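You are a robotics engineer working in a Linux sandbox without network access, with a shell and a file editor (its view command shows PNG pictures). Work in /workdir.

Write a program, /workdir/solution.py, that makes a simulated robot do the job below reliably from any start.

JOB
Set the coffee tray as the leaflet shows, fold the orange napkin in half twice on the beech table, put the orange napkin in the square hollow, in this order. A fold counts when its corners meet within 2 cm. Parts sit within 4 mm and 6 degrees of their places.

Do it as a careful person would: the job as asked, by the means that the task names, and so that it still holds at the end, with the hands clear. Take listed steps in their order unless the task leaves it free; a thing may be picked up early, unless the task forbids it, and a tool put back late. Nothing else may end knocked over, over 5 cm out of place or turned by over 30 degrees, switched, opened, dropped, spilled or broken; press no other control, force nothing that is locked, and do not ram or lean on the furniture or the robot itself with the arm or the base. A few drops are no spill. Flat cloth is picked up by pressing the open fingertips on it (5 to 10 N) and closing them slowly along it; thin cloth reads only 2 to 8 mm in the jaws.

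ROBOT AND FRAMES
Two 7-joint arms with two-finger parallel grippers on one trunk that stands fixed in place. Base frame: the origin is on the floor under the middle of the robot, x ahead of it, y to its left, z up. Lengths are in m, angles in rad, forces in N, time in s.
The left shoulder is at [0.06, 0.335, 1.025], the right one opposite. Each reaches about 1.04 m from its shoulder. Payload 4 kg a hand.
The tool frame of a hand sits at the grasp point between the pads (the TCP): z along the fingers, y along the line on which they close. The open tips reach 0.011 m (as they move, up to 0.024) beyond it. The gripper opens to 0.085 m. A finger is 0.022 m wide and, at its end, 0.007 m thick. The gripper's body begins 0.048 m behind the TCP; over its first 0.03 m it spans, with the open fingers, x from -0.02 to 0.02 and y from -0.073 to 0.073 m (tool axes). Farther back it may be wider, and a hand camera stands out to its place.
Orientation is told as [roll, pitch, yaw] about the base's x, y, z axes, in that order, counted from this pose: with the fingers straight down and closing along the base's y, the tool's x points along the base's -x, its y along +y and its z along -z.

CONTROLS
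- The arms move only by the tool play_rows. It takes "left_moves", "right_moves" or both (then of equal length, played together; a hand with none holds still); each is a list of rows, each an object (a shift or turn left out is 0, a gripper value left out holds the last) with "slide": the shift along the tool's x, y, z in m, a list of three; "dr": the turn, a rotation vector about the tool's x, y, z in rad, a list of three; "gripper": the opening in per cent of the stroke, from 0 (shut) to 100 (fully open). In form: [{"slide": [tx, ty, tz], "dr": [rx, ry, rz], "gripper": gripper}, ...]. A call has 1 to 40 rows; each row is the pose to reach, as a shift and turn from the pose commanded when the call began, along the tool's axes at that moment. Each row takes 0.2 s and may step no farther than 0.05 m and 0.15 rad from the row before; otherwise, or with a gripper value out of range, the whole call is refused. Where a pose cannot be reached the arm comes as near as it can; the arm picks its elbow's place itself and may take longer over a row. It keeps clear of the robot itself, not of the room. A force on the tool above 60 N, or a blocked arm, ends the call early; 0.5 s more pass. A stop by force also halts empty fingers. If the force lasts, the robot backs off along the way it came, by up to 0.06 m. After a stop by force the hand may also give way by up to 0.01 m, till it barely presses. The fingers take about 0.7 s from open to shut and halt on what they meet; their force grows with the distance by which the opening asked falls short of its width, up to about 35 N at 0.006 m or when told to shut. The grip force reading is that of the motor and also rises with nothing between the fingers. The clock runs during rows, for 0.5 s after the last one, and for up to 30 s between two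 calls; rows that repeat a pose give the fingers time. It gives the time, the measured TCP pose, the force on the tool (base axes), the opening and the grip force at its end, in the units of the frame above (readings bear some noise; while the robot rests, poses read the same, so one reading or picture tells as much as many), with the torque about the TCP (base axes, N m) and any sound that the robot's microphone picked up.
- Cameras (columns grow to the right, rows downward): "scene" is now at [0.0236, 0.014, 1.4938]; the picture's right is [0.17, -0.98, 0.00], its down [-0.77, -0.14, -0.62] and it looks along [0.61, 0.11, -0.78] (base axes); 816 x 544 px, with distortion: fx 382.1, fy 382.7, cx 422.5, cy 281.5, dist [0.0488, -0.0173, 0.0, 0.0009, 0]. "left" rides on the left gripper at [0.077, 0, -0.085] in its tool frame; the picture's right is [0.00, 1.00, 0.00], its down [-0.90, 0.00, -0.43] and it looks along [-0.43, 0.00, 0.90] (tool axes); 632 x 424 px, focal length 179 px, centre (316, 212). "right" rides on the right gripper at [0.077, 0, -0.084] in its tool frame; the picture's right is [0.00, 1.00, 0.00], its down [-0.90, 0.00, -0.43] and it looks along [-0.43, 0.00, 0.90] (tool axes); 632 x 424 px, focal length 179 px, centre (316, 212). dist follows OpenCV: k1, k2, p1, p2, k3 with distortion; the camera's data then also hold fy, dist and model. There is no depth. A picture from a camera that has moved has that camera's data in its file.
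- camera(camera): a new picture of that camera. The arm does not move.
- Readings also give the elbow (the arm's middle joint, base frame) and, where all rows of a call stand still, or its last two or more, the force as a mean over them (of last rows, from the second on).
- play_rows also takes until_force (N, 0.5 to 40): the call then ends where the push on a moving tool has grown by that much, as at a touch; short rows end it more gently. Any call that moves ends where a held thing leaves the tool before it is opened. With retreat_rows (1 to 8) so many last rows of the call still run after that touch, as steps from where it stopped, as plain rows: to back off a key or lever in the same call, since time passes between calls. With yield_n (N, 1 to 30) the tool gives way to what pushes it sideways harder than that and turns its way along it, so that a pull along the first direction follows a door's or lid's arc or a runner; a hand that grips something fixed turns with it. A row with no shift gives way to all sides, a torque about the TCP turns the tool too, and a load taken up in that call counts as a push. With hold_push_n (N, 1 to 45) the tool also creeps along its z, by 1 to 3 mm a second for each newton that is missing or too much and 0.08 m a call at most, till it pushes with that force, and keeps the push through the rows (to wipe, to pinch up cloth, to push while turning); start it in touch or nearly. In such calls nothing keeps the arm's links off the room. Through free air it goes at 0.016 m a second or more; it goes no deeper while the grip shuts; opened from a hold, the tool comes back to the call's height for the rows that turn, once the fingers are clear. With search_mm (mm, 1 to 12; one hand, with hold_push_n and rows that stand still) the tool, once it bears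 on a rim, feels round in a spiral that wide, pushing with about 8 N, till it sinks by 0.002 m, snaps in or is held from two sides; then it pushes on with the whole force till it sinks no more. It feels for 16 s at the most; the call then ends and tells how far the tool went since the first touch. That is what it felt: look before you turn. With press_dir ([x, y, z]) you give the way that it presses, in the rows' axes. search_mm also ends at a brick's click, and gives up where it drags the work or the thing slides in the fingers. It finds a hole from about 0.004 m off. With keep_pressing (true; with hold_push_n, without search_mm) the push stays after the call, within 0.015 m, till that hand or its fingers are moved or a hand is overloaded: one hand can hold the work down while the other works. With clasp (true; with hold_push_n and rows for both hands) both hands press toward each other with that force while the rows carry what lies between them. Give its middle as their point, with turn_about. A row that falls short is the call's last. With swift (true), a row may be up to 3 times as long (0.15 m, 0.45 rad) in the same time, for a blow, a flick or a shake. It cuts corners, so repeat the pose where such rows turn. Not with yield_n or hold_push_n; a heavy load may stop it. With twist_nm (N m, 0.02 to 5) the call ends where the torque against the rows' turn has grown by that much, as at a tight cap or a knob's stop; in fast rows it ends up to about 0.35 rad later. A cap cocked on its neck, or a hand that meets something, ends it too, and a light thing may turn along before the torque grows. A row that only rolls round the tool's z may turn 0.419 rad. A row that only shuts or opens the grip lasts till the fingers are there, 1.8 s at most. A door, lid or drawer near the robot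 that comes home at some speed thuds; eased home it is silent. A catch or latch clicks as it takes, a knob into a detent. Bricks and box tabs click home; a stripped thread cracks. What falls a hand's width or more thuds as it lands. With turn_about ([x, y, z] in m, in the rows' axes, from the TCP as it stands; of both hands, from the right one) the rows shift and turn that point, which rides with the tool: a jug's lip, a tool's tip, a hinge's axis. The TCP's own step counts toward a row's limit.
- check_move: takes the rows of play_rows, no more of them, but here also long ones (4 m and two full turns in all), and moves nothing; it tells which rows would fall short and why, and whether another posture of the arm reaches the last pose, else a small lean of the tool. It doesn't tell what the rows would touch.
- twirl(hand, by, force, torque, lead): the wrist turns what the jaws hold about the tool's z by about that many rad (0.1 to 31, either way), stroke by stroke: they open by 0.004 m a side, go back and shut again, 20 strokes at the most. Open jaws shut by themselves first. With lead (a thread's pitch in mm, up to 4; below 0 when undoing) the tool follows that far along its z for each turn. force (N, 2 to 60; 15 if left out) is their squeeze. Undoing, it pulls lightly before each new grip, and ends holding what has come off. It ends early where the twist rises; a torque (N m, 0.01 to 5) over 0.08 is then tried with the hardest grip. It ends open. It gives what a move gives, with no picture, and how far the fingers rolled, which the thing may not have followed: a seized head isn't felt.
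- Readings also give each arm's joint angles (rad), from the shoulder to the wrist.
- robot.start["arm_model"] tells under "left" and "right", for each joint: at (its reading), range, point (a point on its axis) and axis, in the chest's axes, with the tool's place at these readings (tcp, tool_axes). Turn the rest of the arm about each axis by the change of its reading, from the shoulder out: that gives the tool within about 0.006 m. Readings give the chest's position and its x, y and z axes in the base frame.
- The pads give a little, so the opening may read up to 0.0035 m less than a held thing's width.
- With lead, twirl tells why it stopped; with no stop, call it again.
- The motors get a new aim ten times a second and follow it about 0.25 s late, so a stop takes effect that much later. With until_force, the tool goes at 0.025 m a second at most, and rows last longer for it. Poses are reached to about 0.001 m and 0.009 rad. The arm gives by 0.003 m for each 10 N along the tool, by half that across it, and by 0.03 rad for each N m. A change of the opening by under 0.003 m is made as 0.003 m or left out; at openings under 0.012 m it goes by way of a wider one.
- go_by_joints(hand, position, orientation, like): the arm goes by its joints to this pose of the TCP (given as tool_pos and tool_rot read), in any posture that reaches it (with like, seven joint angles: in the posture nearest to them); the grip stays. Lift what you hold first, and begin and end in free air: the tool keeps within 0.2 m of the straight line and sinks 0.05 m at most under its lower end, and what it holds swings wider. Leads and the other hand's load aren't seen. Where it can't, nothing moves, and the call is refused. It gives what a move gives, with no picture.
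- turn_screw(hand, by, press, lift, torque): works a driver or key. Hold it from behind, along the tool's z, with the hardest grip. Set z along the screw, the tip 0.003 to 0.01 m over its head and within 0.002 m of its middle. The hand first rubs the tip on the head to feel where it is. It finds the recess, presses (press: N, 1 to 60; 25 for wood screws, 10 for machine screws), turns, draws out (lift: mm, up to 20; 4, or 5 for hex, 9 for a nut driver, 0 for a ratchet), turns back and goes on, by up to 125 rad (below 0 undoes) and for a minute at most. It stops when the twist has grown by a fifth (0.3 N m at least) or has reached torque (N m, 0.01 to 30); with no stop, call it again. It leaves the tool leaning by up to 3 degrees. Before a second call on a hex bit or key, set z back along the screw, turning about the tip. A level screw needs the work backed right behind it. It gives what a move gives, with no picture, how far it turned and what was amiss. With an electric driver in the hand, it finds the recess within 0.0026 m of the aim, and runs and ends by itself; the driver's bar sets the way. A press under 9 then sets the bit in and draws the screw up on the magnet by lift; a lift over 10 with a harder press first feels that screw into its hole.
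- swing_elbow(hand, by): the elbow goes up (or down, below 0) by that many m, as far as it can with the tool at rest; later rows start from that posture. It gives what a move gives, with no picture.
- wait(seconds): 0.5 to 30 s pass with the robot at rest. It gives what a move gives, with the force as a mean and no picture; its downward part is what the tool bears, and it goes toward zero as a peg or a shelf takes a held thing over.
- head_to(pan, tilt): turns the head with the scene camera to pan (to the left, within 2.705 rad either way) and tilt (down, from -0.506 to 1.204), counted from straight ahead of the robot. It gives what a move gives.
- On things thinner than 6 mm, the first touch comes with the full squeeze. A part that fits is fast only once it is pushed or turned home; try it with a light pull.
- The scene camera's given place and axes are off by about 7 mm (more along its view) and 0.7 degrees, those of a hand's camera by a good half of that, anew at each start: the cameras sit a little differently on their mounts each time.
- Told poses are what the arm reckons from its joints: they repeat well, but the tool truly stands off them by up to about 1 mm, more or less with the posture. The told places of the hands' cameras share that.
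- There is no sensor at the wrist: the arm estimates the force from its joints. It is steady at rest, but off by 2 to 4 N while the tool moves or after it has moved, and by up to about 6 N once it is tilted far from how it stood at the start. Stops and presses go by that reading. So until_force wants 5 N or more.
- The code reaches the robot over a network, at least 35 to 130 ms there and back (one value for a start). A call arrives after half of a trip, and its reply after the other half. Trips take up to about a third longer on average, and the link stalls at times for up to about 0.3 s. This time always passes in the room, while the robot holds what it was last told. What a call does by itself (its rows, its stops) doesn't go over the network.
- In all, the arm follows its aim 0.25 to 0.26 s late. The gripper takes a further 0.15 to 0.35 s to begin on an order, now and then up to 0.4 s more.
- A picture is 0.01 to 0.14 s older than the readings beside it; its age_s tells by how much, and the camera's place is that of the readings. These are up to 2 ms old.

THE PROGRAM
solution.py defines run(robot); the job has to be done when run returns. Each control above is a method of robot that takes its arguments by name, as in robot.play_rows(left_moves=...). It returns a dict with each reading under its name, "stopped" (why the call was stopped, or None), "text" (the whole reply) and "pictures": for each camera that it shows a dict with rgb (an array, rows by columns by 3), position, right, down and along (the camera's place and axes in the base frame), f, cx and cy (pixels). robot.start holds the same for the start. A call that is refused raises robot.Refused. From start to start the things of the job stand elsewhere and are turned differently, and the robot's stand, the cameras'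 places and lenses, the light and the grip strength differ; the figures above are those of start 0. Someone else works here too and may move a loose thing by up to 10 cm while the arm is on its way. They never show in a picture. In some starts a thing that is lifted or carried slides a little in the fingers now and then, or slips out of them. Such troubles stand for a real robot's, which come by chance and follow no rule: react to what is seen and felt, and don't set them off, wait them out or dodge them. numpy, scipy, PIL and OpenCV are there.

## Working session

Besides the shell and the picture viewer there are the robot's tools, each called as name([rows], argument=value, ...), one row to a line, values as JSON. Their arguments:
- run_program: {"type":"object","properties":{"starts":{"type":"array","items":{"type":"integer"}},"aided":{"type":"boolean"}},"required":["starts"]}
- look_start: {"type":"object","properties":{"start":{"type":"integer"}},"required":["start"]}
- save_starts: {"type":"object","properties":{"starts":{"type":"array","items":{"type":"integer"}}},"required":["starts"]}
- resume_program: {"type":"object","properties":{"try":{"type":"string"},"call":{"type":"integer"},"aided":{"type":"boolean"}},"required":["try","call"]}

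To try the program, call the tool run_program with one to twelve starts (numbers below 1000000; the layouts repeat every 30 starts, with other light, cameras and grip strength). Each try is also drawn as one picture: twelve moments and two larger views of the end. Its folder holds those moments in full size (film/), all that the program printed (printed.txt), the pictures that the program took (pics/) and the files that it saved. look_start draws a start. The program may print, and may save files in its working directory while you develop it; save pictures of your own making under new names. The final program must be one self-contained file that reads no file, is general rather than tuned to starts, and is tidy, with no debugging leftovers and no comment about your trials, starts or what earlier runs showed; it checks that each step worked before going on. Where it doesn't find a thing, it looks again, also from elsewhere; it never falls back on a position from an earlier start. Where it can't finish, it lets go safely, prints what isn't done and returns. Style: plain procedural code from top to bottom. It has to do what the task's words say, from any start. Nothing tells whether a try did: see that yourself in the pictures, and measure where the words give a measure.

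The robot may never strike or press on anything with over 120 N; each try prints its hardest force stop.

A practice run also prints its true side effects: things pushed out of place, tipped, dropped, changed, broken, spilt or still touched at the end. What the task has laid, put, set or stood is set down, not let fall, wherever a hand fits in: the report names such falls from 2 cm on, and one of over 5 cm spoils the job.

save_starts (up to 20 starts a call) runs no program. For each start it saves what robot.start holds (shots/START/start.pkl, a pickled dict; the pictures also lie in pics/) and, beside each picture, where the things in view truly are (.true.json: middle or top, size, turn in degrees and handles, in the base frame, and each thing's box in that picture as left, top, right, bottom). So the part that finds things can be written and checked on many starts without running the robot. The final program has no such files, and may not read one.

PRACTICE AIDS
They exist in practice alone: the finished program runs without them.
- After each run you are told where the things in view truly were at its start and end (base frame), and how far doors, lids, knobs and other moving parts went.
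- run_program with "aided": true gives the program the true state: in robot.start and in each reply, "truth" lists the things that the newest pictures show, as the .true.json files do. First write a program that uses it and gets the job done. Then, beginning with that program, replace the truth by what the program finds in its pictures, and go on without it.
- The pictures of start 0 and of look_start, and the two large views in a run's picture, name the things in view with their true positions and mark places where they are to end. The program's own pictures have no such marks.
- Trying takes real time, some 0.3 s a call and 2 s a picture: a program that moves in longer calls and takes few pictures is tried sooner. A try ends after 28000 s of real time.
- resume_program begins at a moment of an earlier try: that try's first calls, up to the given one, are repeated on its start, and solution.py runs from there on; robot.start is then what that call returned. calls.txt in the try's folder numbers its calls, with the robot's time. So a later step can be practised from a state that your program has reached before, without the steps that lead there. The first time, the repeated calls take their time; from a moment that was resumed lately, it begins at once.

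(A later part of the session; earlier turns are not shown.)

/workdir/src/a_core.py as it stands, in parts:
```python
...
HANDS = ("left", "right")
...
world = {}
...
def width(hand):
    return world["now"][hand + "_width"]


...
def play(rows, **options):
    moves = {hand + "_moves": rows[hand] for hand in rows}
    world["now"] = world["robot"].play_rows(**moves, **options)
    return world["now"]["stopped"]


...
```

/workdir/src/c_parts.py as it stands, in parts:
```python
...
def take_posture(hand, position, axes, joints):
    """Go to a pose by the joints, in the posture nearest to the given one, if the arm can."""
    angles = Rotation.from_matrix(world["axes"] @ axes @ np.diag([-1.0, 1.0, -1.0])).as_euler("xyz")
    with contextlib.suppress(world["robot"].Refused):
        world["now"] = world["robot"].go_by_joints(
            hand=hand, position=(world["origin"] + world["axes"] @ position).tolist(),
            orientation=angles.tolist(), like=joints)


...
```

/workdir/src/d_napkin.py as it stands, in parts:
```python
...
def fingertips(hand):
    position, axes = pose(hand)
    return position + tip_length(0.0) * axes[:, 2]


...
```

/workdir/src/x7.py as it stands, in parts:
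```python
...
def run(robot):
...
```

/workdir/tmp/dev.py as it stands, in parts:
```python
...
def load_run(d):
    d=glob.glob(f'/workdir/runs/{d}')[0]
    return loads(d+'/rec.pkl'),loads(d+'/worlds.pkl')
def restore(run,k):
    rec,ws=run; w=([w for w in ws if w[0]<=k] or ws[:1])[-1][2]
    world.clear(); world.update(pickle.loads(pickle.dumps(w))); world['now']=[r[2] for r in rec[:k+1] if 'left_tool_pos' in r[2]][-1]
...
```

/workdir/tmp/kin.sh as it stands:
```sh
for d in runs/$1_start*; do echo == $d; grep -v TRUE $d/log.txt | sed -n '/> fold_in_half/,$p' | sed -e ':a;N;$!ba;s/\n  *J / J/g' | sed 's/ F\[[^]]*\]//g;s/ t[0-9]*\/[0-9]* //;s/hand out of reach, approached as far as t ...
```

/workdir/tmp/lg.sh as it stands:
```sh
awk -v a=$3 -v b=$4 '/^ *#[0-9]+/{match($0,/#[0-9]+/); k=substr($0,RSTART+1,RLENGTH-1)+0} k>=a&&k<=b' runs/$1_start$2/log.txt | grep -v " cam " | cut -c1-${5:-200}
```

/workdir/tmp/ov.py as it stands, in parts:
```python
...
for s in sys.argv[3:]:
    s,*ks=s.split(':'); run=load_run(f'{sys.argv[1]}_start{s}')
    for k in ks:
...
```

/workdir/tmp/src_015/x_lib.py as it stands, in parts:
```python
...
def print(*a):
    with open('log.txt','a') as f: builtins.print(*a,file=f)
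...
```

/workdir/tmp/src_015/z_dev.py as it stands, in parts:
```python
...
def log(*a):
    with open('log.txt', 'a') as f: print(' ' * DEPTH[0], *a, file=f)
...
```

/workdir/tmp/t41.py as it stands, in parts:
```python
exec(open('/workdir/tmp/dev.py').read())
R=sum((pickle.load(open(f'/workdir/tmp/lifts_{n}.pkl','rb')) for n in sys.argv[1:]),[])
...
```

View /workdir/tmp/a.jpg

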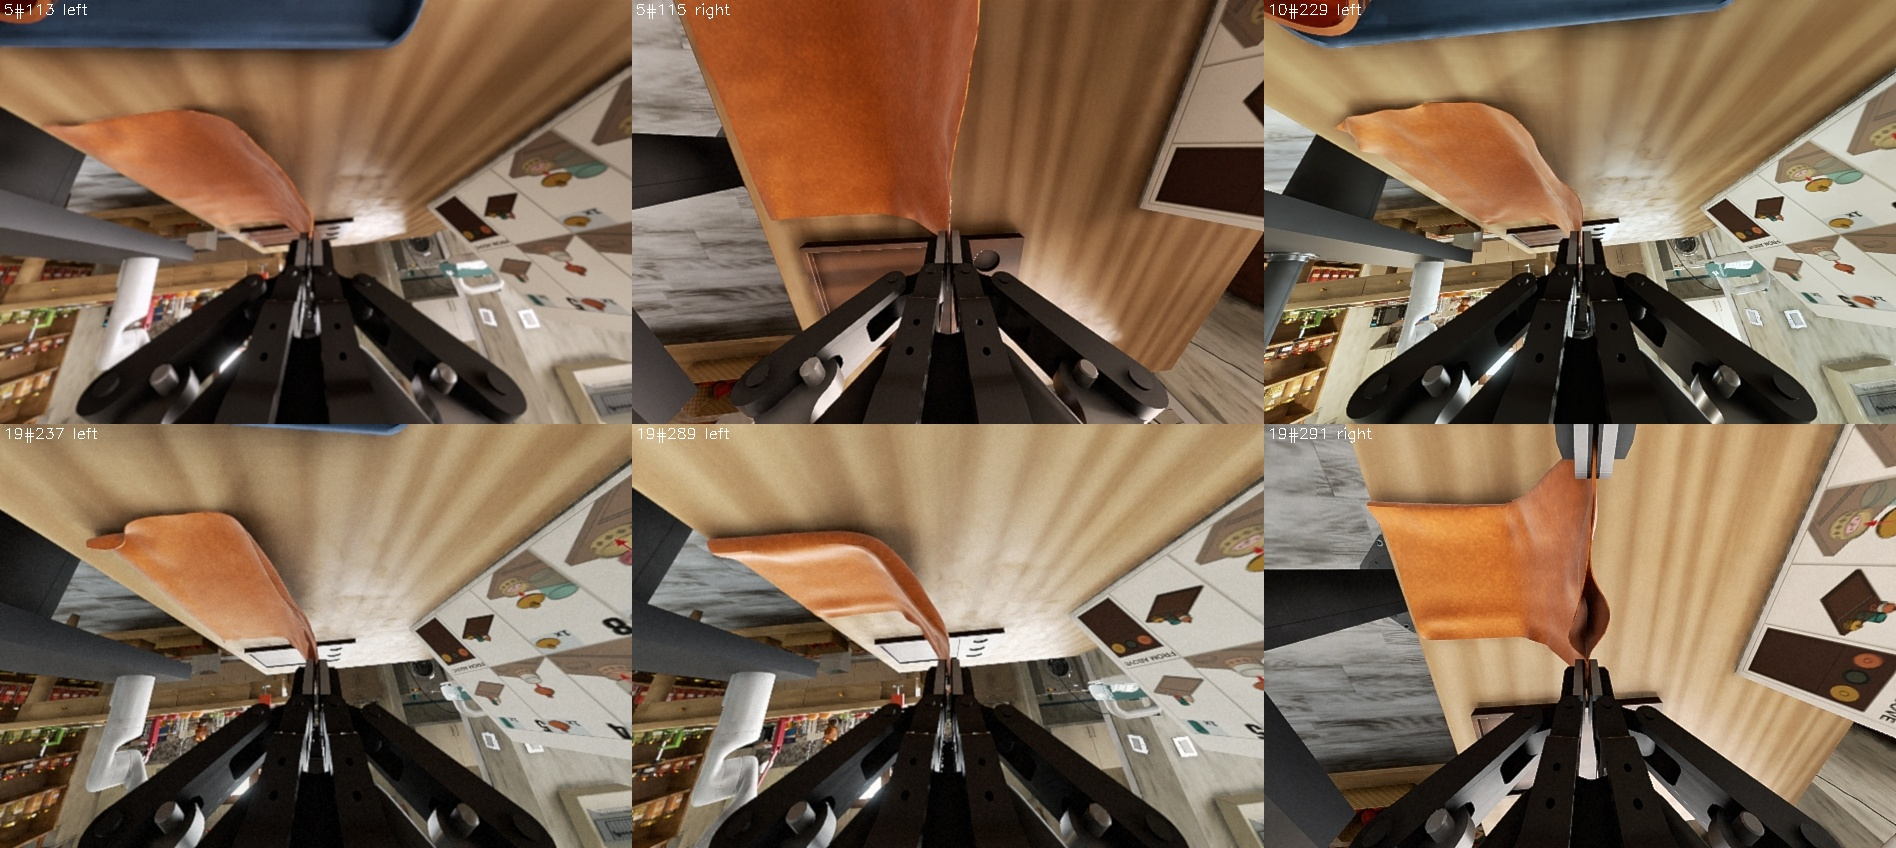

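```bash
cd /workdir; for s in 0 1 5 6 8 10 11 13 14 19 22 26; do echo == $s; grep -h 'short\|block\|force\|Refused\|left the tool\|slip' runs/036_start$s/log.txt | grep -v "has grown\|until_force" | sed 's/ F\[[^]]*\]//g;s/ t[0-9]*\/[0-9]* //;s/hand out of reach, approached as far as the arm can//;s/ (1 is at the shoulder)//g' | cut -c1-290 | head -4; done
```

```text
== 0
    #64 L23 [50.1, 94.7, 345.3] R(h-1.57 t0.65) w1.6 MISS67 R23 [51.1, -75.7, 346.0] R(h1.57 t0.65) w1.9 MISS67 stopped in row 8 (left hand): the force on the tool changed by as much as was asked; the commanded pose now lies on the row's line, as far along as the tool got
    #88 L2 [45.9, 131.8, 347.6] R(h-1.59 t0.34) w2.6 MISS9 R2 [41.6, -116.2, 348.6] R(h1.60 t0.35) w2.6 MISS9 stopped in row 2 (left hand): the force on the tool changed by as much as was asked; the commanded pose now lies on the row's line, as far along as the tool got
   #94 L4 [250.8, 131.4, 39.1] R(h-1.57 t0.35) w2.6 MISS17 R4 [247.1, -120.3, 37.2] R(h1.58 t0.33) w1.9 MISS11 stops so far: 1 stopped in row 4 (left hand): the arm was blocked; the commanded pose is now the measured one
    #109 L10 [49.2, 121.2, 345.2] R(h-1.57 t0.36) w3.2 MISS33 R10 [49.2, -101.9, 347.0] R(h1.57 t0.36) w1.9 MISS34 stops so far: 1 stopped in row 4 (left hand): the force on the tool changed by as much as was asked; the commanded pose now lies on the row's line, as far along as the tool go
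== 1
   #63 L11 [135.3, 103.0, 194.7] R(h-1.68 t0.42) w1.7 MISS174 R11 [91.7, -74.9, 180.9] R(h1.33 t0.47) w1.7 MISS172 right : row 5 (row 5: joint 7 at its end; short by 0.016 m and 0.087 rad)
    #64 L12 [135.1, 126.0, 194.7] R(h-1.69 t0.43) w1.7 MISS24 R12 [92.2, -101.6, 180.5] R(h1.32 t0.48) w1.7 MISS20 stopped in row 9 (right hand): the force on the tool changed by as much as was asked; the commanded pose now lies on the row's line, as far along as the tool got
   #66 L16 [119.1, 124.1, 219.9] R(h-1.67 t0.42) w1.7 MISS203 R16 [91.9, -102.4, 183.5] R(h1.32 t0.46) w1.7 MISS166 right : row 1 (row 1: joint 7 at its end; short by 0.026 m and 0.052 rad)
   #67 L4 [140.0, 120.6, 202.3] R(h-1.64 t0.40) w1.7 MISS83 R4 [91.8, -102.6, 183.4] R(h1.32 t0.46) w1.7 MISS114 right : row 1 (row 1: joint 7 at its end; short by 0.029 m and 0.07 rad)
== 5
    #68 L21 [49.8, 140.3, 346.0] R(h-1.58 t0.63) w1.9 MISS12 R21 [49.0, -138.7, 346.7] R(h1.57 t0.63) w1.9 MISS12 stopped in row 21 (left hand): the force on the tool changed by as much as was asked; the commanded pose now lies on the row's line, as far along as the tool got
  #214 R15 [-74.7, -36.7, 170.3] R(h1.10 t0.30) w0.0 MISS24 stopped in row 15 (right hand): the held thing left the tool; the commanded pose is now the measured one
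== 6
    #61 L23 [50.1, 118.6, 345.8] R(h-1.57 t0.67) w1.6 MISS34 R23 [49.6, -118.4, 345.5] R(h1.57 t0.66) w2.0 MISS34 stopped in row 17 (right hand): the force on the tool changed by as much as was asked; the commanded pose now lies on the row's line, as far along as the tool got
    #85 L10 [49.6, 113.6, 346.8] R(h-1.58 t0.36) w2.4 MISS31 R10 [49.9, -115.3, 347.1] R(h1.57 t0.36) w2.0 MISS32 stopped in row 4 (right hand): the force on the tool changed by as much as was asked; the commanded pose now lies on the row's line, as far along as the tool got
    #113 L8 [50.6, 120.0, 346.8] R(h-1.57 t0.31) w2.0 MISS23 R8 [49.6, -123.1, 346.7] R(h1.58 t0.31) w2.0 MISS23 stopped in row 4 (left hand): the force on the tool changed by as much as was asked; the commanded pose now lies on the row's line, as far along as the tool got
    #137 L9 [51.0, 114.9, 346.9] R(h-1.58 t0.34) w2.8 MISS30 R9 [49.9, -116.8, 346.0] R(h1.58 t0.35) w2.0 MISS30 stopped in row 4 (right hand): the force on the tool changed by as much as was asked; the commanded pose now lies on the row's line, as far along as the tool got
== 8
    #67 L21 [48.9, 103.9, 345.9] R(h-1.58 t0.61) w2.1 MISS45 R21 [49.2, -107.4, 345.3] R(h1.57 t0.61) w2.4 MISS45 stopped in row 12 (right hand): the force on the tool changed by as much as was asked; the commanded pose now lies on the row's line, as far along as the tool got
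   #89 L2 [374.5, 91.5, 121.7] R(h-0.97 t0.50) w0.0 R2 [108.6, 64.5, 115.0] R(h0.97 t0.40) w2.1 stopped in row 2 (left hand): the held thing left the tool; the commanded pose is now the measured one
    #115 L19 [50.0, 107.7, 345.2] R(h-1.58 t0.58) w2.1 MISS42 R19 [49.9, -109.3, 347.3] R(h1.57 t0.57) w1.8 MISS43 stopped in row 11 (left hand): the force on the tool changed by as much as was asked; the commanded pose now lies on the row's line, as far along as the tool got
  #198 L34 [0.1, 58.1, 44.0] R(h0.86 t1.26) w2.1 MISS243 R34 [2.1, -74.1, 50.0] R(h1.66 t1.08) w2.4 MISS233 left : row 3 (row 3: joint 5, 7 at its end; short by 0.011 m and 0.052 rad)
== 10
    #64 L27 [50.5, 96.3, 344.9] R(h-1.58 t0.70) w2.4 MISS59 R27 [49.8, -91.6, 346.1] R(h1.57 t0.71) w2.4 MISS59 stopped in row 15 (right hand): the force on the tool changed by as much as was asked; the commanded pose now lies on the row's line, as far along as the tool got
    #88 L4 [48.8, 132.0, 346.2] R(h-1.58 t0.32) w2.0 MISS13 R4 [42.9, -127.1, 348.0] R(h1.59 t0.33) w2.0 MISS11 stopped in row 4 (right hand): the force on the tool changed by as much as was asked; the commanded pose now lies on the row's line, as far along as the tool got
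    #112 L7 [49.9, 129.3, 345.6] R(h-1.58 t0.30) w2.4 MISS18 R7 [50.1, -122.7, 347.9] R(h1.57 t0.31) w1.5 MISS18 stopped in row 5 (left hand): the force on the tool changed by as much as was asked; the commanded pose now lies on the row's line, as far along as the tool got
    #160 L5 [51.1, 134.9, 346.1] R(h-1.57 t0.30) w1.5 MISS12 R5 [49.2, -130.5, 347.1] R(h1.57 t0.31) w2.0 MISS11 stopped in row 5 (left hand): the force on the tool changed by as much as was asked; the commanded pose now lies on the row's line, as far along as the tool got
== 11
    #64 L24 [50.6, 104.0, 345.4] R(h-1.57 t0.69) w1.4 MISS50 R24 [49.5, -99.5, 346.4] R(h1.57 t0.70) w2.5 MISS52 stopped in row 14 (right hand): the force on the tool changed by as much as was asked; the commanded pose now lies on the row's line, as far along as the tool got
    #107 L11 [48.2, 99.8, 348.2] R(h-1.58 t0.41) w1.4 MISS44 R11 [43.2, -96.3, 350.2] R(h1.60 t0.42) w1.4 MISS42 stopped in row 4 (left hand): the force on the tool changed by as much as was asked; the commanded pose now lies on the row's line, as far along as the tool got
    #128 L13 [50.4, 114.3, 346.2] R(h-1.57 t0.43) w2.9 MISS36 R13 [49.6, -109.1, 346.6] R(h1.57 t0.43) w1.4 MISS36 stopped in row 6 (left hand): the force on the tool changed by as much as was asked; the commanded pose now lies on the row's line, as far along as the tool got
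    #149 L10 [49.2, 114.7, 346.7] R(h-1.57 t0.36) w2.2 MISS33 R10 [49.5, -112.5, 345.6] R(h1.58 t0.36) w2.2 MISS33 stopped in row 4 (right hand): the force on the tool changed by as much as was asked; the commanded pose now lies on the row's line, as far along as the tool got
== 13
    #71 L26 [49.5, 73.9, 345.6] R(h-1.57 t0.71) w2.0 MISS87 R26 [49.8, -57.8, 345.8] R(h1.57 t0.71) w1.7 MISS88 stopped in row 6 (right hand): the force on the tool changed by as much as was asked; the commanded pose now lies on the row's line, as far along as the tool got
    #95 L24 [49.9, 138.6, 346.2] R(h-1.57 t0.67) w2.0 MISS21 R24 [49.1, -125.9, 345.2] R(h1.58 t0.68) w2.0 MISS20 stopped in row 21 (right hand): the force on the tool changed by as much as was asked; the commanded pose now lies on the row's line, as far along as the tool got
    #262 L23 [50.0, 80.0, 345.9] R(h-1.57 t0.67) w2.9 MISS81 R23 [50.0, -65.6, 346.3] R(h1.57 t0.67) w2.0 MISS80 stopped in row 5 (right hand): the force on the tool changed by as much as was asked; the commanded pose now lies on the row's line, as far along as the tool got
    #290 L3 [46.0, 128.5, 348.7] R(h-1.59 t0.34) w3.2 MISS12 R3 [41.1, -113.4, 350.6] R(h1.60 t0.34) w2.0 MISS11 stopped in row 3 (right hand): the force on the tool changed by as much as was asked; the commanded pose now lies on the row's line, as far along as the tool got
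== 14
    #68 L27 [51.1, 52.1, 345.4] R(h-1.57 t0.70) w2.7 MISS103 R27 [49.3, -49.3, 345.7] R(h1.57 t0.70) w1.7 MISS102 stopped in row 3 (left hand): the force on the tool changed by as much as was asked; the commanded pose now lies on the row's line, as far along as the tool got
    #113 L19 [50.1, 84.7, 346.7] R(h-1.58 t0.56) w2.0 MISS67 R19 [49.1, -82.2, 347.3] R(h1.58 t0.56) w2.0 MISS66 stopped in row 5 (left hand): the force on the tool changed by as much as was asked; the commanded pose now lies on the row's line, as far along as the tool got
    #137 L4 [48.1, 129.0, 345.2] R(h-1.57 t0.31) w2.0 MISS12 R4 [49.4, -128.5, 346.9] R(h1.57 t0.31) w2.0 MISS12 stopped in row 4 (right hand): the force on the tool changed by as much as was asked; the commanded pose now lies on the row's line, as far along as the tool got
    #158 L14 [50.0, 104.5, 346.1] R(h-1.57 t0.46) w2.4 MISS45 R14 [48.5, -99.5, 346.5] R(h1.57 t0.46) w1.7 MISS47 stopped in row 5 (left hand): the force on the tool changed by as much as was asked; the commanded pose now lies on the row's line, as far along as the tool got
== 19
    #64 L26 [50.8, 97.3, 344.9] R(h-1.57 t0.70) w2.1 MISS59 R26 [49.3, -90.5, 344.8] R(h1.58 t0.71) w2.7 MISS59 stopped in row 14 (left hand): the force on the tool changed by as much as was asked; the commanded pose now lies on the row's line, as far along as the tool got
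    #116 L5 [49.1, 139.8, 345.5] R(h-1.57 t0.30) w2.3 MISS8 R5 [49.7, -132.7, 345.8] R(h1.58 t0.31) w2.1 MISS8 stopped in row 5 (left hand): the force on the tool changed by as much as was asked; the commanded pose now lies on the row's line, as far along as the tool got
    #144 L5 [50.5, 143.3, 345.5] R(h-1.57 t0.31) w2.1 MISS4 R5 [50.3, -136.9, 347.0] R(h1.58 t0.31) w2.1 MISS4 stopped in row 5 (left hand): the force on the tool changed by as much as was asked; the commanded pose now lies on the row's line, as far along as the tool got
    #168 L5 [50.9, 137.3, 346.1] R(h-1.57 t0.31) w3.2 MISS11 R5 [48.4, -129.2, 346.1] R(h1.57 t0.30) w1.7 MISS12 stopped in row 5 (left hand): the force on the tool changed by as much as was asked; the commanded pose now lies on the row's line, as far along as the tool got
== 22
    #64 L20 [50.3, 88.9, 346.6] R(h-1.57 t0.60) w2.9 MISS72 R20 [49.0, -71.5, 345.6] R(h1.58 t0.60) w1.6 MISS71 stopped in row 5 (right hand): the force on the tool changed by as much as was asked; the commanded pose now lies on the row's line, as far along as the tool got
    #130 L6 [49.7, 139.7, 346.1] R(h-1.57 t0.31) w1.9 MISS15 R6 [50.2, -120.6, 345.6] R(h1.57 t0.31) w1.9 MISS14 stopped in row 5 (left hand): the force on the tool changed by as much as was asked; the commanded pose now lies on the row's line, as far along as the tool got
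    #310 L17 [50.0, 100.1, 345.7] R(h-1.58 t0.53) w3.2 MISS58 R17 [48.8, -81.1, 346.3] R(h1.57 t0.53) w2.4 MISS59 stopped in row 5 (left hand): the force on the tool changed by as much as was asked; the commanded pose now lies on the row's line, as far along as the tool got
    #331 L22 [50.0, 84.2, 346.6] R(h-1.58 t0.65) w1.9 MISS78 R22 [48.9, -64.1, 345.8] R(h1.57 t0.64) w1.6 MISS78 stopped in row 5 (left hand): the force on the tool changed by as much as was asked; the commanded pose now lies on the row's line, as far along as the tool got
== 26
    #64 L18 [50.0, 89.0, 345.4] R(h-1.57 t0.55) w1.9 MISS57 R18 [49.8, -97.2, 346.8] R(h1.57 t0.55) w2.9 MISS57 stopped in row 6 (right hand): the force on the tool changed by as much as was asked; the commanded pose now lies on the row's line, as far along as the tool got
    #88 L3 [48.5, 123.7, 346.4] R(h-1.58 t0.31) w1.6 MISS9 R3 [43.7, -131.0, 348.9] R(h1.60 t0.32) w1.6 MISS9 stopped in row 3 (left hand): the force on the tool changed by as much as was asked; the commanded pose now lies on the row's line, as far along as the tool got
   #109 L6 [123.2, 151.8, 41.6] R(h-1.66 t0.30) w4.8 MISS5 R6 [104.7, -66.8, 37.8] R(h1.49 t0.30) w0.0 MISS8 stopped in row 6 (right hand): the held thing left the tool; the commanded pose is now the measured one
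    #116 L9 [49.6, 120.7, 346.3] R(h-1.57 t0.35) w2.9 MISS21 R9 [49.0, -126.2, 346.4] R(h1.57 t0.34) w1.9 MISS23 stopped in row 6 (left hand): the force on the tool changed by as much as was asked; the commanded pose now lies on the row's line, as far along as the tool got
```

```bash
cd /workdir; cat > tmp/an.py <<'E'
import sys,glob,re
for d in sorted(glob.glob(f'/workdir/runs/{sys.argv[1]}_start*'),key=lambda d:int(d.split('start')[-1])):
    out=[]; stack=[]; last=None
    for l in open(d+'/log.txt'):
        t=l.strip()
        if t.startswith('> '): stack.append(t.split()[1])
        if t.startswith('< ') and stack and stack[-1]==t.split()[1]: stack.pop()
        m=re.search(r'(left|right) : row \d+ \(row \d+: ([^;]*); short by ([\d.]+)',t) or re.search(r'stopped in row \d+ \((\w+) hand\): ([^;]*)()',t)
        if m and 'as much as was asked' not in t:
            key=m[1][0].upper()+' '+m[2].replace(' (1 is at the shoulder)','').replace('the held thing left the tool','slip').replace('the arm was ','').replace(' at its end','').replace('joint ','j')[:40]
            k=t.split()[0]
            if key==last: out[-1]+=k
            else: out.append(f"{key} in {stack[-1] if stack else '-'} {k}")
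            last=key
        elif 'Refused' in t or 'Error' in t and 'Zero' not in t: out.append(t[:100])
    if out: print(d.split('_')[-1],' | '.join(out)[:600])
E
python3 tmp/an.py 036; cat > tmp/js.py <<'E'
exec(open('/workdir/tmp/dev.py').read())
for s in sys.argv[2:]:
    s,a,b=s.split(':'); run=load_run(f'{sys.argv[1]}_start{s}'); restore(run,int(b))
    for k in range(int(a),int(b)+1):
        n,kw,o=run[0][k]; world['now']=o
        if n in('play_rows','go_by_joints'): print(s,k,*[f"{h[0]} {(fingertips(h)*1000).round().astype(int).tolist()} w{width(h)*1000:.1f} {np.round(o[h+'_joint angles'],1).tolist()}".replace(', ',',') for h in HANDS if h+'_moves' in kw or kw.get('hand')==h])
E
python3 tmp/js.py 036 8:186:199 1:57:63 0:91:95
```

```text
start0 L blocked in draw_out #94 | L the force on the tool passed its limit a in reach_under #292 | L slip in draw_out #310
start5 R slip in draw_out #214
start8 L slip in draw_out #89#285
start13 L blocked in draw_out #296#300#301#302 | R slip in pinch #310
start26 R slip in pinch #109
8 186 r [150,-192,194] w40.3 [0.3,0.8,-0.1,1.0,-0.3,1.2,1.3]
8 187 r [-26,-66,-12] w55.6 [1.7,1.2,0.5,1.9,-1.4,-0.6,1.5]
8 188 r [9,-68,20] w55.6 [1.7,1.4,0.5,1.8,-1.5,-0.8,1.5]
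8 189 l [84,-12,35] w85.1 [0.6,0.8,0.6,1.6,-0.5,0.9,0.2]
8 190 l [83,-12,-5] w85.1 [0.6,0.9,0.5,1.6,-0.6,0.8,0.2]
8 191 l [46,-8,-11] w85.1 [0.6,0.8,0.5,1.7,-0.6,0.7,0.2]
8 192 l [44,-7,37] w85.1 [0.7,0.8,0.6,1.7,-0.5,0.8,0.1]
8 193 r [-1,-69,3] w2.4 [1.7,1.4,0.5,1.8,-1.5,-0.8,1.5]
8 194 l [-41,41,-8] w55.3 [-0.7,1.5,0.0,2.3,-1.7,1.4,2.1]
8 195 l [5,49,25] w53.6 [-1.2,1.7,-0.6,2.3,-1.8,0.8,-3.0]
8 196 l [1,41,20] w55.3 [-1.5,2.0,-0.9,2.3,-2.7,0.2,-3.0]
8 197 l [-7,44,2] w2.1 [-1.6,2.1,-0.9,2.3,-2.6,0.1,-3.0]
8 198 l [16,42,37] w2.1 [-1.4,1.8,-1.0,2.4,-3.0,0.3,-3.1] r [23,-72,39] w2.4 [1.6,1.1,0.5,1.9,-1.3,-0.6,1.6]
1 58 l [225,97,79] w39.9 [-0.2,1.3,-0.7,0.5,0.2,1.6,1.9] r [87,-35,80] w39.7 [0.7,0.7,0.1,1.7,-1.2,0.3,1.4]
1 59 l [224,98,8] w39.9 [-0.2,1.4,-0.6,0.5,0.2,1.5,1.9] r [86,-34,9] w39.7 [0.3,0.9,-0.5,1.7,-1.4,-0.1,1.9]
1 60 l [225,94,7] w1.7 [-0.2,1.4,-0.7,0.6,0.2,1.5,1.9] r [89,-30,6] w1.7 [0.3,1.0,-0.5,1.7,-1.4,-0.1,1.9]
1 61 l [222,94,18] w1.7 [-0.2,1.4,-0.7,0.6,0.2,1.5,1.9] r [89,-30,20] w1.7 [0.3,0.9,-0.5,1.7,-1.7,-0.1,2.2]
1 62 l [222,94,98] w1.7 [-0.2,1.3,-0.7,0.5,0.1,1.6,1.9] r [88,-29,99] w1.7 [0.1,0.9,-0.8,1.7,-2.0,-0.4,2.5]
1 63 l [134,93,173] w1.7 [-0.4,0.8,-0.7,1.2,0.1,1.2,1.6] r [95,-65,159] w1.7 [-0.0,1.4,-1.9,1.4,-1.6,-1.5,3.1]
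0 91 l [200,128,126] w2.6 [-0.2,0.9,-0.3,1.0,-0.1,1.2,1.6] r [195,-115,122] w1.9 [0.4,1.0,-0.0,0.8,-0.3,1.3,1.3]
0 94 l [251,123,17] w2.6 [-0.2,1.2,-0.3,0.8,-0.0,1.2,1.6] r [247,-113,15] w1.9 [0.3,1.3,-0.0,0.5,-0.3,1.2,1.3]
0 95 l [250,122,19] w19.8 [-0.2,1.2,-0.3,0.9,-0.0,1.2,1.6] r [247,-111,16] w20.5 [0.3,1.3,-0.0,0.5,-0.3,1.2,1.3]
```

```bash
cd /workdir; sh tmp/lg.sh 036 0 91 95 260; sh tmp/lg.sh 036 0 290 294 330 | grep '#'; sh tmp/lg.sh 036 13 293 302 260 | grep '#'; python3 tmp/js.py 036 0:290:294 13:295:302
```

```text
   #91 t174/629  L8 [199.7, 135.8, 149.2] R(h-1.58 t0.32) F[-2, -28, -2] w2.6 MISS11 R8 [195.2, -121.8, 144.9] R(h1.58 t0.31) F[-1, 30, 1] w1.9 MISS8 
      TRUE napkin [[75, 76, 2], [189, 122, 121], [208, -128, 120], [73, -125, 9]] 0.42 top 0.136 {}
   #94 t177/645  L4 [250.8, 131.4, 39.1] R(h-1.57 t0.35) F[0, -7, -1] w2.6 MISS17 R4 [247.1, -120.3, 37.2] R(h1.58 t0.33) F[-2, 7, 0] w1.9 MISS11 stops so far: 1 stopped in row 4 (left hand): the arm was blocked; the commanded pose is now the measured one
      TRUE napkin [[85, 80, 2], [240, 118, 12], [262, -127, 11], [84, -125, 10]] 0.55 top 0.026 {}
   #95 t185/685  L2 [250.0, 129.6, 41.9] R(h-1.56 t0.34) F[-1, 0, -2] w19.8 R2 [246.6, -118.8, 38.7] R(h1.58 t0.34) F[-1, -1, -1] w20.5 stops so far: 1
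      TRUE napkin [[85, 80, 2], [233, 114, 14], [268, -117, 1], [86, -124, 9]] 0.54 top 0.028 {}
    #290 t542/1922  L20 [-54.7, 72.4, -3.6] R(h0.73 t1.40) F[0, 1, 1] w55.0 stops so far: 1
    #291 t551/1960  L40 [-10.7, 80.3, 28.7] R(h0.70 t1.45) F[4, 10, 51] w53.1 MISS34 stops so far: 1
    #292 t552/1965  L11 [-7.0, 86.1, 28.7] R(h0.77 t1.44) F[-3, 3, 2] w55.7 MISS27 stops so far: 2, the hardest at 60 N stopped in row 3 (left hand): the force on the tool passed its limit at 60 N (the readings are from after the stop); the commanded pose is now the measured one
    #293 t555/1977  L10 [-1.9, 99.9, 15.7] R(h0.77 t1.45) F[-2, 0, 5] w0.0 stops so far: 2, the hardest at 60 N
   #294 t556/1982  L2 [-2.4, 100.3, 19.1] R(h0.77 t1.45) F[-2, 1, 4] w14.1 R2 [-26.0, -50.2, 10.9] R(h1.67 t1.35) F[-1, 0, -2] w14.4 stops so far: 2, the hardest at 60 N
   #293 t569/2041  L8 [199.3, 128.8, 148.8] R(h-1.58 t0.31) F[0, -30, -1] w3.5 MISS14 R8 [194.9, -122.2, 148.2] R(h1.58 t0.32) F[-3, 32, 1] w2.0 MISS8 
   #296 t572/2057  L4 [248.6, 129.3, 37.6] R(h-1.56 t0.36) F[0, -6, 0] w3.2 MISS15 R4 [245.6, -114.0, 40.2] R(h1.56 t0.37) F[-1, 6, 1] w2.0 MISS17 stops so far: 1 stopped in row 4 (left hand): the arm was blocked; the commanded pose is now the measured one
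   #297 t575/2069  L2 [247.5, 127.0, 39.4] R(h-1.56 t0.36) F[-1, 1, 0] w20.0 R2 [244.8, -112.2, 42.6] R(h1.57 t0.38) F[-1, 0, 1] w20.0 stops so far: 1
   #298 t576/2075  L3 [310.3, 134.1, 38.6] R(h-1.57 t0.35) F[-1, -3, 3] w20.0 MISS8 R3 [304.1, -118.8, 40.3] R(h1.61 t0.41) F[-1, 3, -2] w20.0 MISS8 stops so far: 1
   #299 t578/2082  L3 [309.8, 132.8, 97.1] R(h-1.57 t0.35) F[0, -1, 0] w39.7 R3 [304.0, -117.4, 100.5] R(h1.61 t0.41) F[-2, 4, -2] w39.7 stops so far: 1
 #300 t580/2091  L8 [158.4, 127.9, 236.0] R(h-1.52 t0.55) F[0, -10, 1] w39.7 MISS80 R8 [140.3, -136.3, 227.0] R(h1.62 t0.48) F[-1, 6, -1] w39.7 MISS57 stops so far: 2 stopped in row 8 (left hand): the arm was blocked; the commanded pose is now the measured one
 #301 t582/2094  L4 [156.7, 135.0, 237.4] R(h-1.52 t0.55) F[-1, -8, 1] w39.7 MISS74 R4 [133.9, -130.2, 232.2] R(h1.59 t0.50) F[-2, 6, 1] w39.7 MISS65 stops so far: 3 stopped in row 4 (left hand): the arm was blocked; the commanded pose is now the measured one
 #302 t584/2098  L4 [156.8, 130.6, 241.0] R(h-1.53 t0.55) F[-1, -9, 1] w39.7 MISS79 R4 [133.7, -134.3, 233.8] R(h1.59 t0.49) F[-1, 5, 0] w39.7 MISS61 stops so far: 4 stopped in row 4 (left hand): the arm was blocked; the commanded pose is now the measured one
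0 290 l [-40,54,-8] w55.0 [-0.5,1.6,0.0,2.3,-1.8,1.6,2.1]
0 291 l [7,64,26] w53.1 [-1.0,1.7,-0.5,2.3,-1.9,1.0,-2.9]
0 292 l [11,70,26] w55.7 [-1.1,1.8,-0.6,2.4,-2.0,0.8,-3.0]
0 293 l [16,84,13] w0.0 [-1.2,1.8,-0.6,2.3,-1.9,0.7,-3.1]
0 294 l [16,85,16] w14.1 [-1.2,1.8,-0.6,2.3,-1.9,0.7,-3.1] r [-3,-48,6] w14.4 [1.7,1.4,0.5,1.9,-1.4,-0.9,1.4]
13 296 l [249,121,15] w3.2 [-0.1,1.2,-0.3,0.8,-0.1,1.1,1.6] r [245,-105,18] w2.0 [0.2,1.2,-0.2,0.7,-0.2,1.2,1.4]
13 297 l [247,119,17] w20.0 [-0.1,1.2,-0.3,0.9,-0.1,1.1,1.6] r [244,-103,20] w20.0 [0.2,1.2,-0.2,0.7,-0.2,1.2,1.4]
13 298 l [311,126,16] w20.0 [-0.0,1.4,-0.3,0.3,-0.1,1.4,1.6] r [306,-109,18] w20.0 [0.2,1.3,-0.2,0.4,-0.2,1.2,1.4]
13 299 l [310,125,75] w39.7 [-0.0,1.3,-0.3,0.3,-0.1,1.5,1.5] r [306,-108,79] w39.7 [0.2,1.3,-0.2,0.4,-0.2,1.3,1.4]
13 300 l [159,116,216] w39.7 [-0.2,0.7,-0.3,1.2,-0.4,1.2,1.7] r [140,-125,206] w39.7 [0.1,0.8,-0.3,1.1,-0.3,1.2,1.4]
13 301 l [157,123,217] w39.7 [-0.2,0.7,-0.2,1.2,-0.4,1.3,1.7] r [133,-119,211] w39.7 [0.1,0.8,-0.3,1.1,-0.3,1.2,1.4]
13 302 l [157,118,221] w39.7 [-0.2,0.7,-0.2,1.2,-0.4,1.3,1.7] r [133,-123,213] w39.7 [0.1,0.7,-0.2,1.1,-0.3,1.2,1.4]
```

```bash
cd /workdir; python3 tmp/js.py 036 5:207:215 8:280:287 0:303:311 | cut -c1-40,70-110; python3 - <<'E'
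import glob,re,collections
# how one-handed grips develop
for d in sorted(glob.glob('/workdir/runs/0[23][4-7]_start*')):
    for l in open(d+'/log.txt'):
        if 'left the tool' in l and not (' L' in l[:30] and re.search(r' R\d+ \[',l)): print(d[-12:],l.strip()[:110])
E
```

```text
5 207 r [117,-355,84] w24.8 [0.1,0.6,0.1
5 208 r [116,-356,14] w24.8 [0.1,0.8,0.0
5 209 r [118,-354,13] w1.5 [0.1,0.8,-0.0
5 210 r [117,-354,27] w1.5 [0.1,0.7,0.0,
5 211 l [19,361,236] w39.6 [-0.3,0.3,0.2
5 212 r [117,-354,107] w1.5 [0.1,0.6,0.1
5 213 r [51,-29,322] w1.5 [0.7,0.6,0.1,1
5 214 r [-72,-30,147] w0.0 [0.9,0.5,0.1,
5 215 l [19,361,236] w40.0 [-0.3,0.3,0.2,148] w40.0 [0.9,0.5,0.1,1.7,-0.2,0.7,0.4
8 284 l [14,43,34] w1.8 [-1.4,1.8,-1.0,28] w2.1 [1.3,1.0,0.2,1.9,1.8,0.7,-1.3]
8 285 l [15,39,35] w0.7 [-1.4,1.8,-1.0,26] w2.1 [1.3,0.9,0.2,1.9,1.9,0.7,-1.3]
8 286 l [15,39,38] w14.0 [-1.4,1.8,-1.0,59] w14.0 [1.3,0.9,0.2,1.9,1.9,0.7,-1.3]
8 287 l [-30,70,52] w14.0 [-1.5,1.7,-1.03,84] w14.0 [1.4,0.8,0.2,2.0,1.8,0.7,-1.3
0 305 l [257,54,78] w40.3 [-0.1,1.3,-0.50] w40.3 [0.8,0.8,-0.1,1.5,-0.0,0.4,0.2]
0 306 l [257,56,8] w40.3 [-0.1,1.3,-0.5, w40.3 [0.8,0.9,-0.1,1.5,-0.0,0.2,0.2]
0 307 l [256,50,5] w6.4 [-0.1,1.4,-0.5,0w1.9 [0.8,0.9,-0.1,1.5,-0.0,0.2,0.2]
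0 308 l [254,50,15] w6.1 [-0.1,1.3,-0.5,] w1.6 [0.8,0.9,-0.1,1.5,-0.0,0.2,0.2]
0 309 l [254,51,95] w6.1 [-0.1,1.2,-0.5,] w1.6 [0.8,0.8,-0.1,1.4,-0.0,0.4,0.2]
0 310 l [177,84,151] w0.0 [-0.2,0.9,-0.5150] w1.6 [0.5,0.7,-0.3,1.3,-0.0,0.8,0.6]
0 311 l [18,361,237] w40.0 [-0.4,0.3,0.0
s/025_start1 #149 t278/1613  R6 [115.5, -360.7, 47.7] R(h0.80 t0.30) F[1, 1, -1] w0.0 MISS6 stopped in row 6 (right hand): 
/025_start22 #87 t154/790  L6 [332.3, 102.1, 39.2] R(h-1.27 t0.50) F[0, 2, -2] w0.0 MISS7 stopped in row 6 (left hand): the
/025_start22 #91 t167/872  L6 [332.8, 103.0, 41.2] R(h-1.27 t0.50) F[1, 1, 0] w0.0 MISS4 stopped in row 6 (left hand): the 
/027_start19 #166 t301/1184  R6 [101.5, -350.4, 49.8] R(h0.80 t0.30) F[1, -1, 0] w0.0 stopped in row 6 (right hand): the he
/036_start13 #310 t598/2123  R8 [139.8, -97.0, 26.3] R(h0.78 t0.30) F[1, -1, 0] w14.5 MISS7 stops so far: 4 stopped in row 
s/036_start5 #214 t392/1360  R15 [-74.7, -36.7, 170.3] R(h1.10 t0.30) F[-1, 1, 0] w0.0 MISS24 stopped in row 15 (right hand
```

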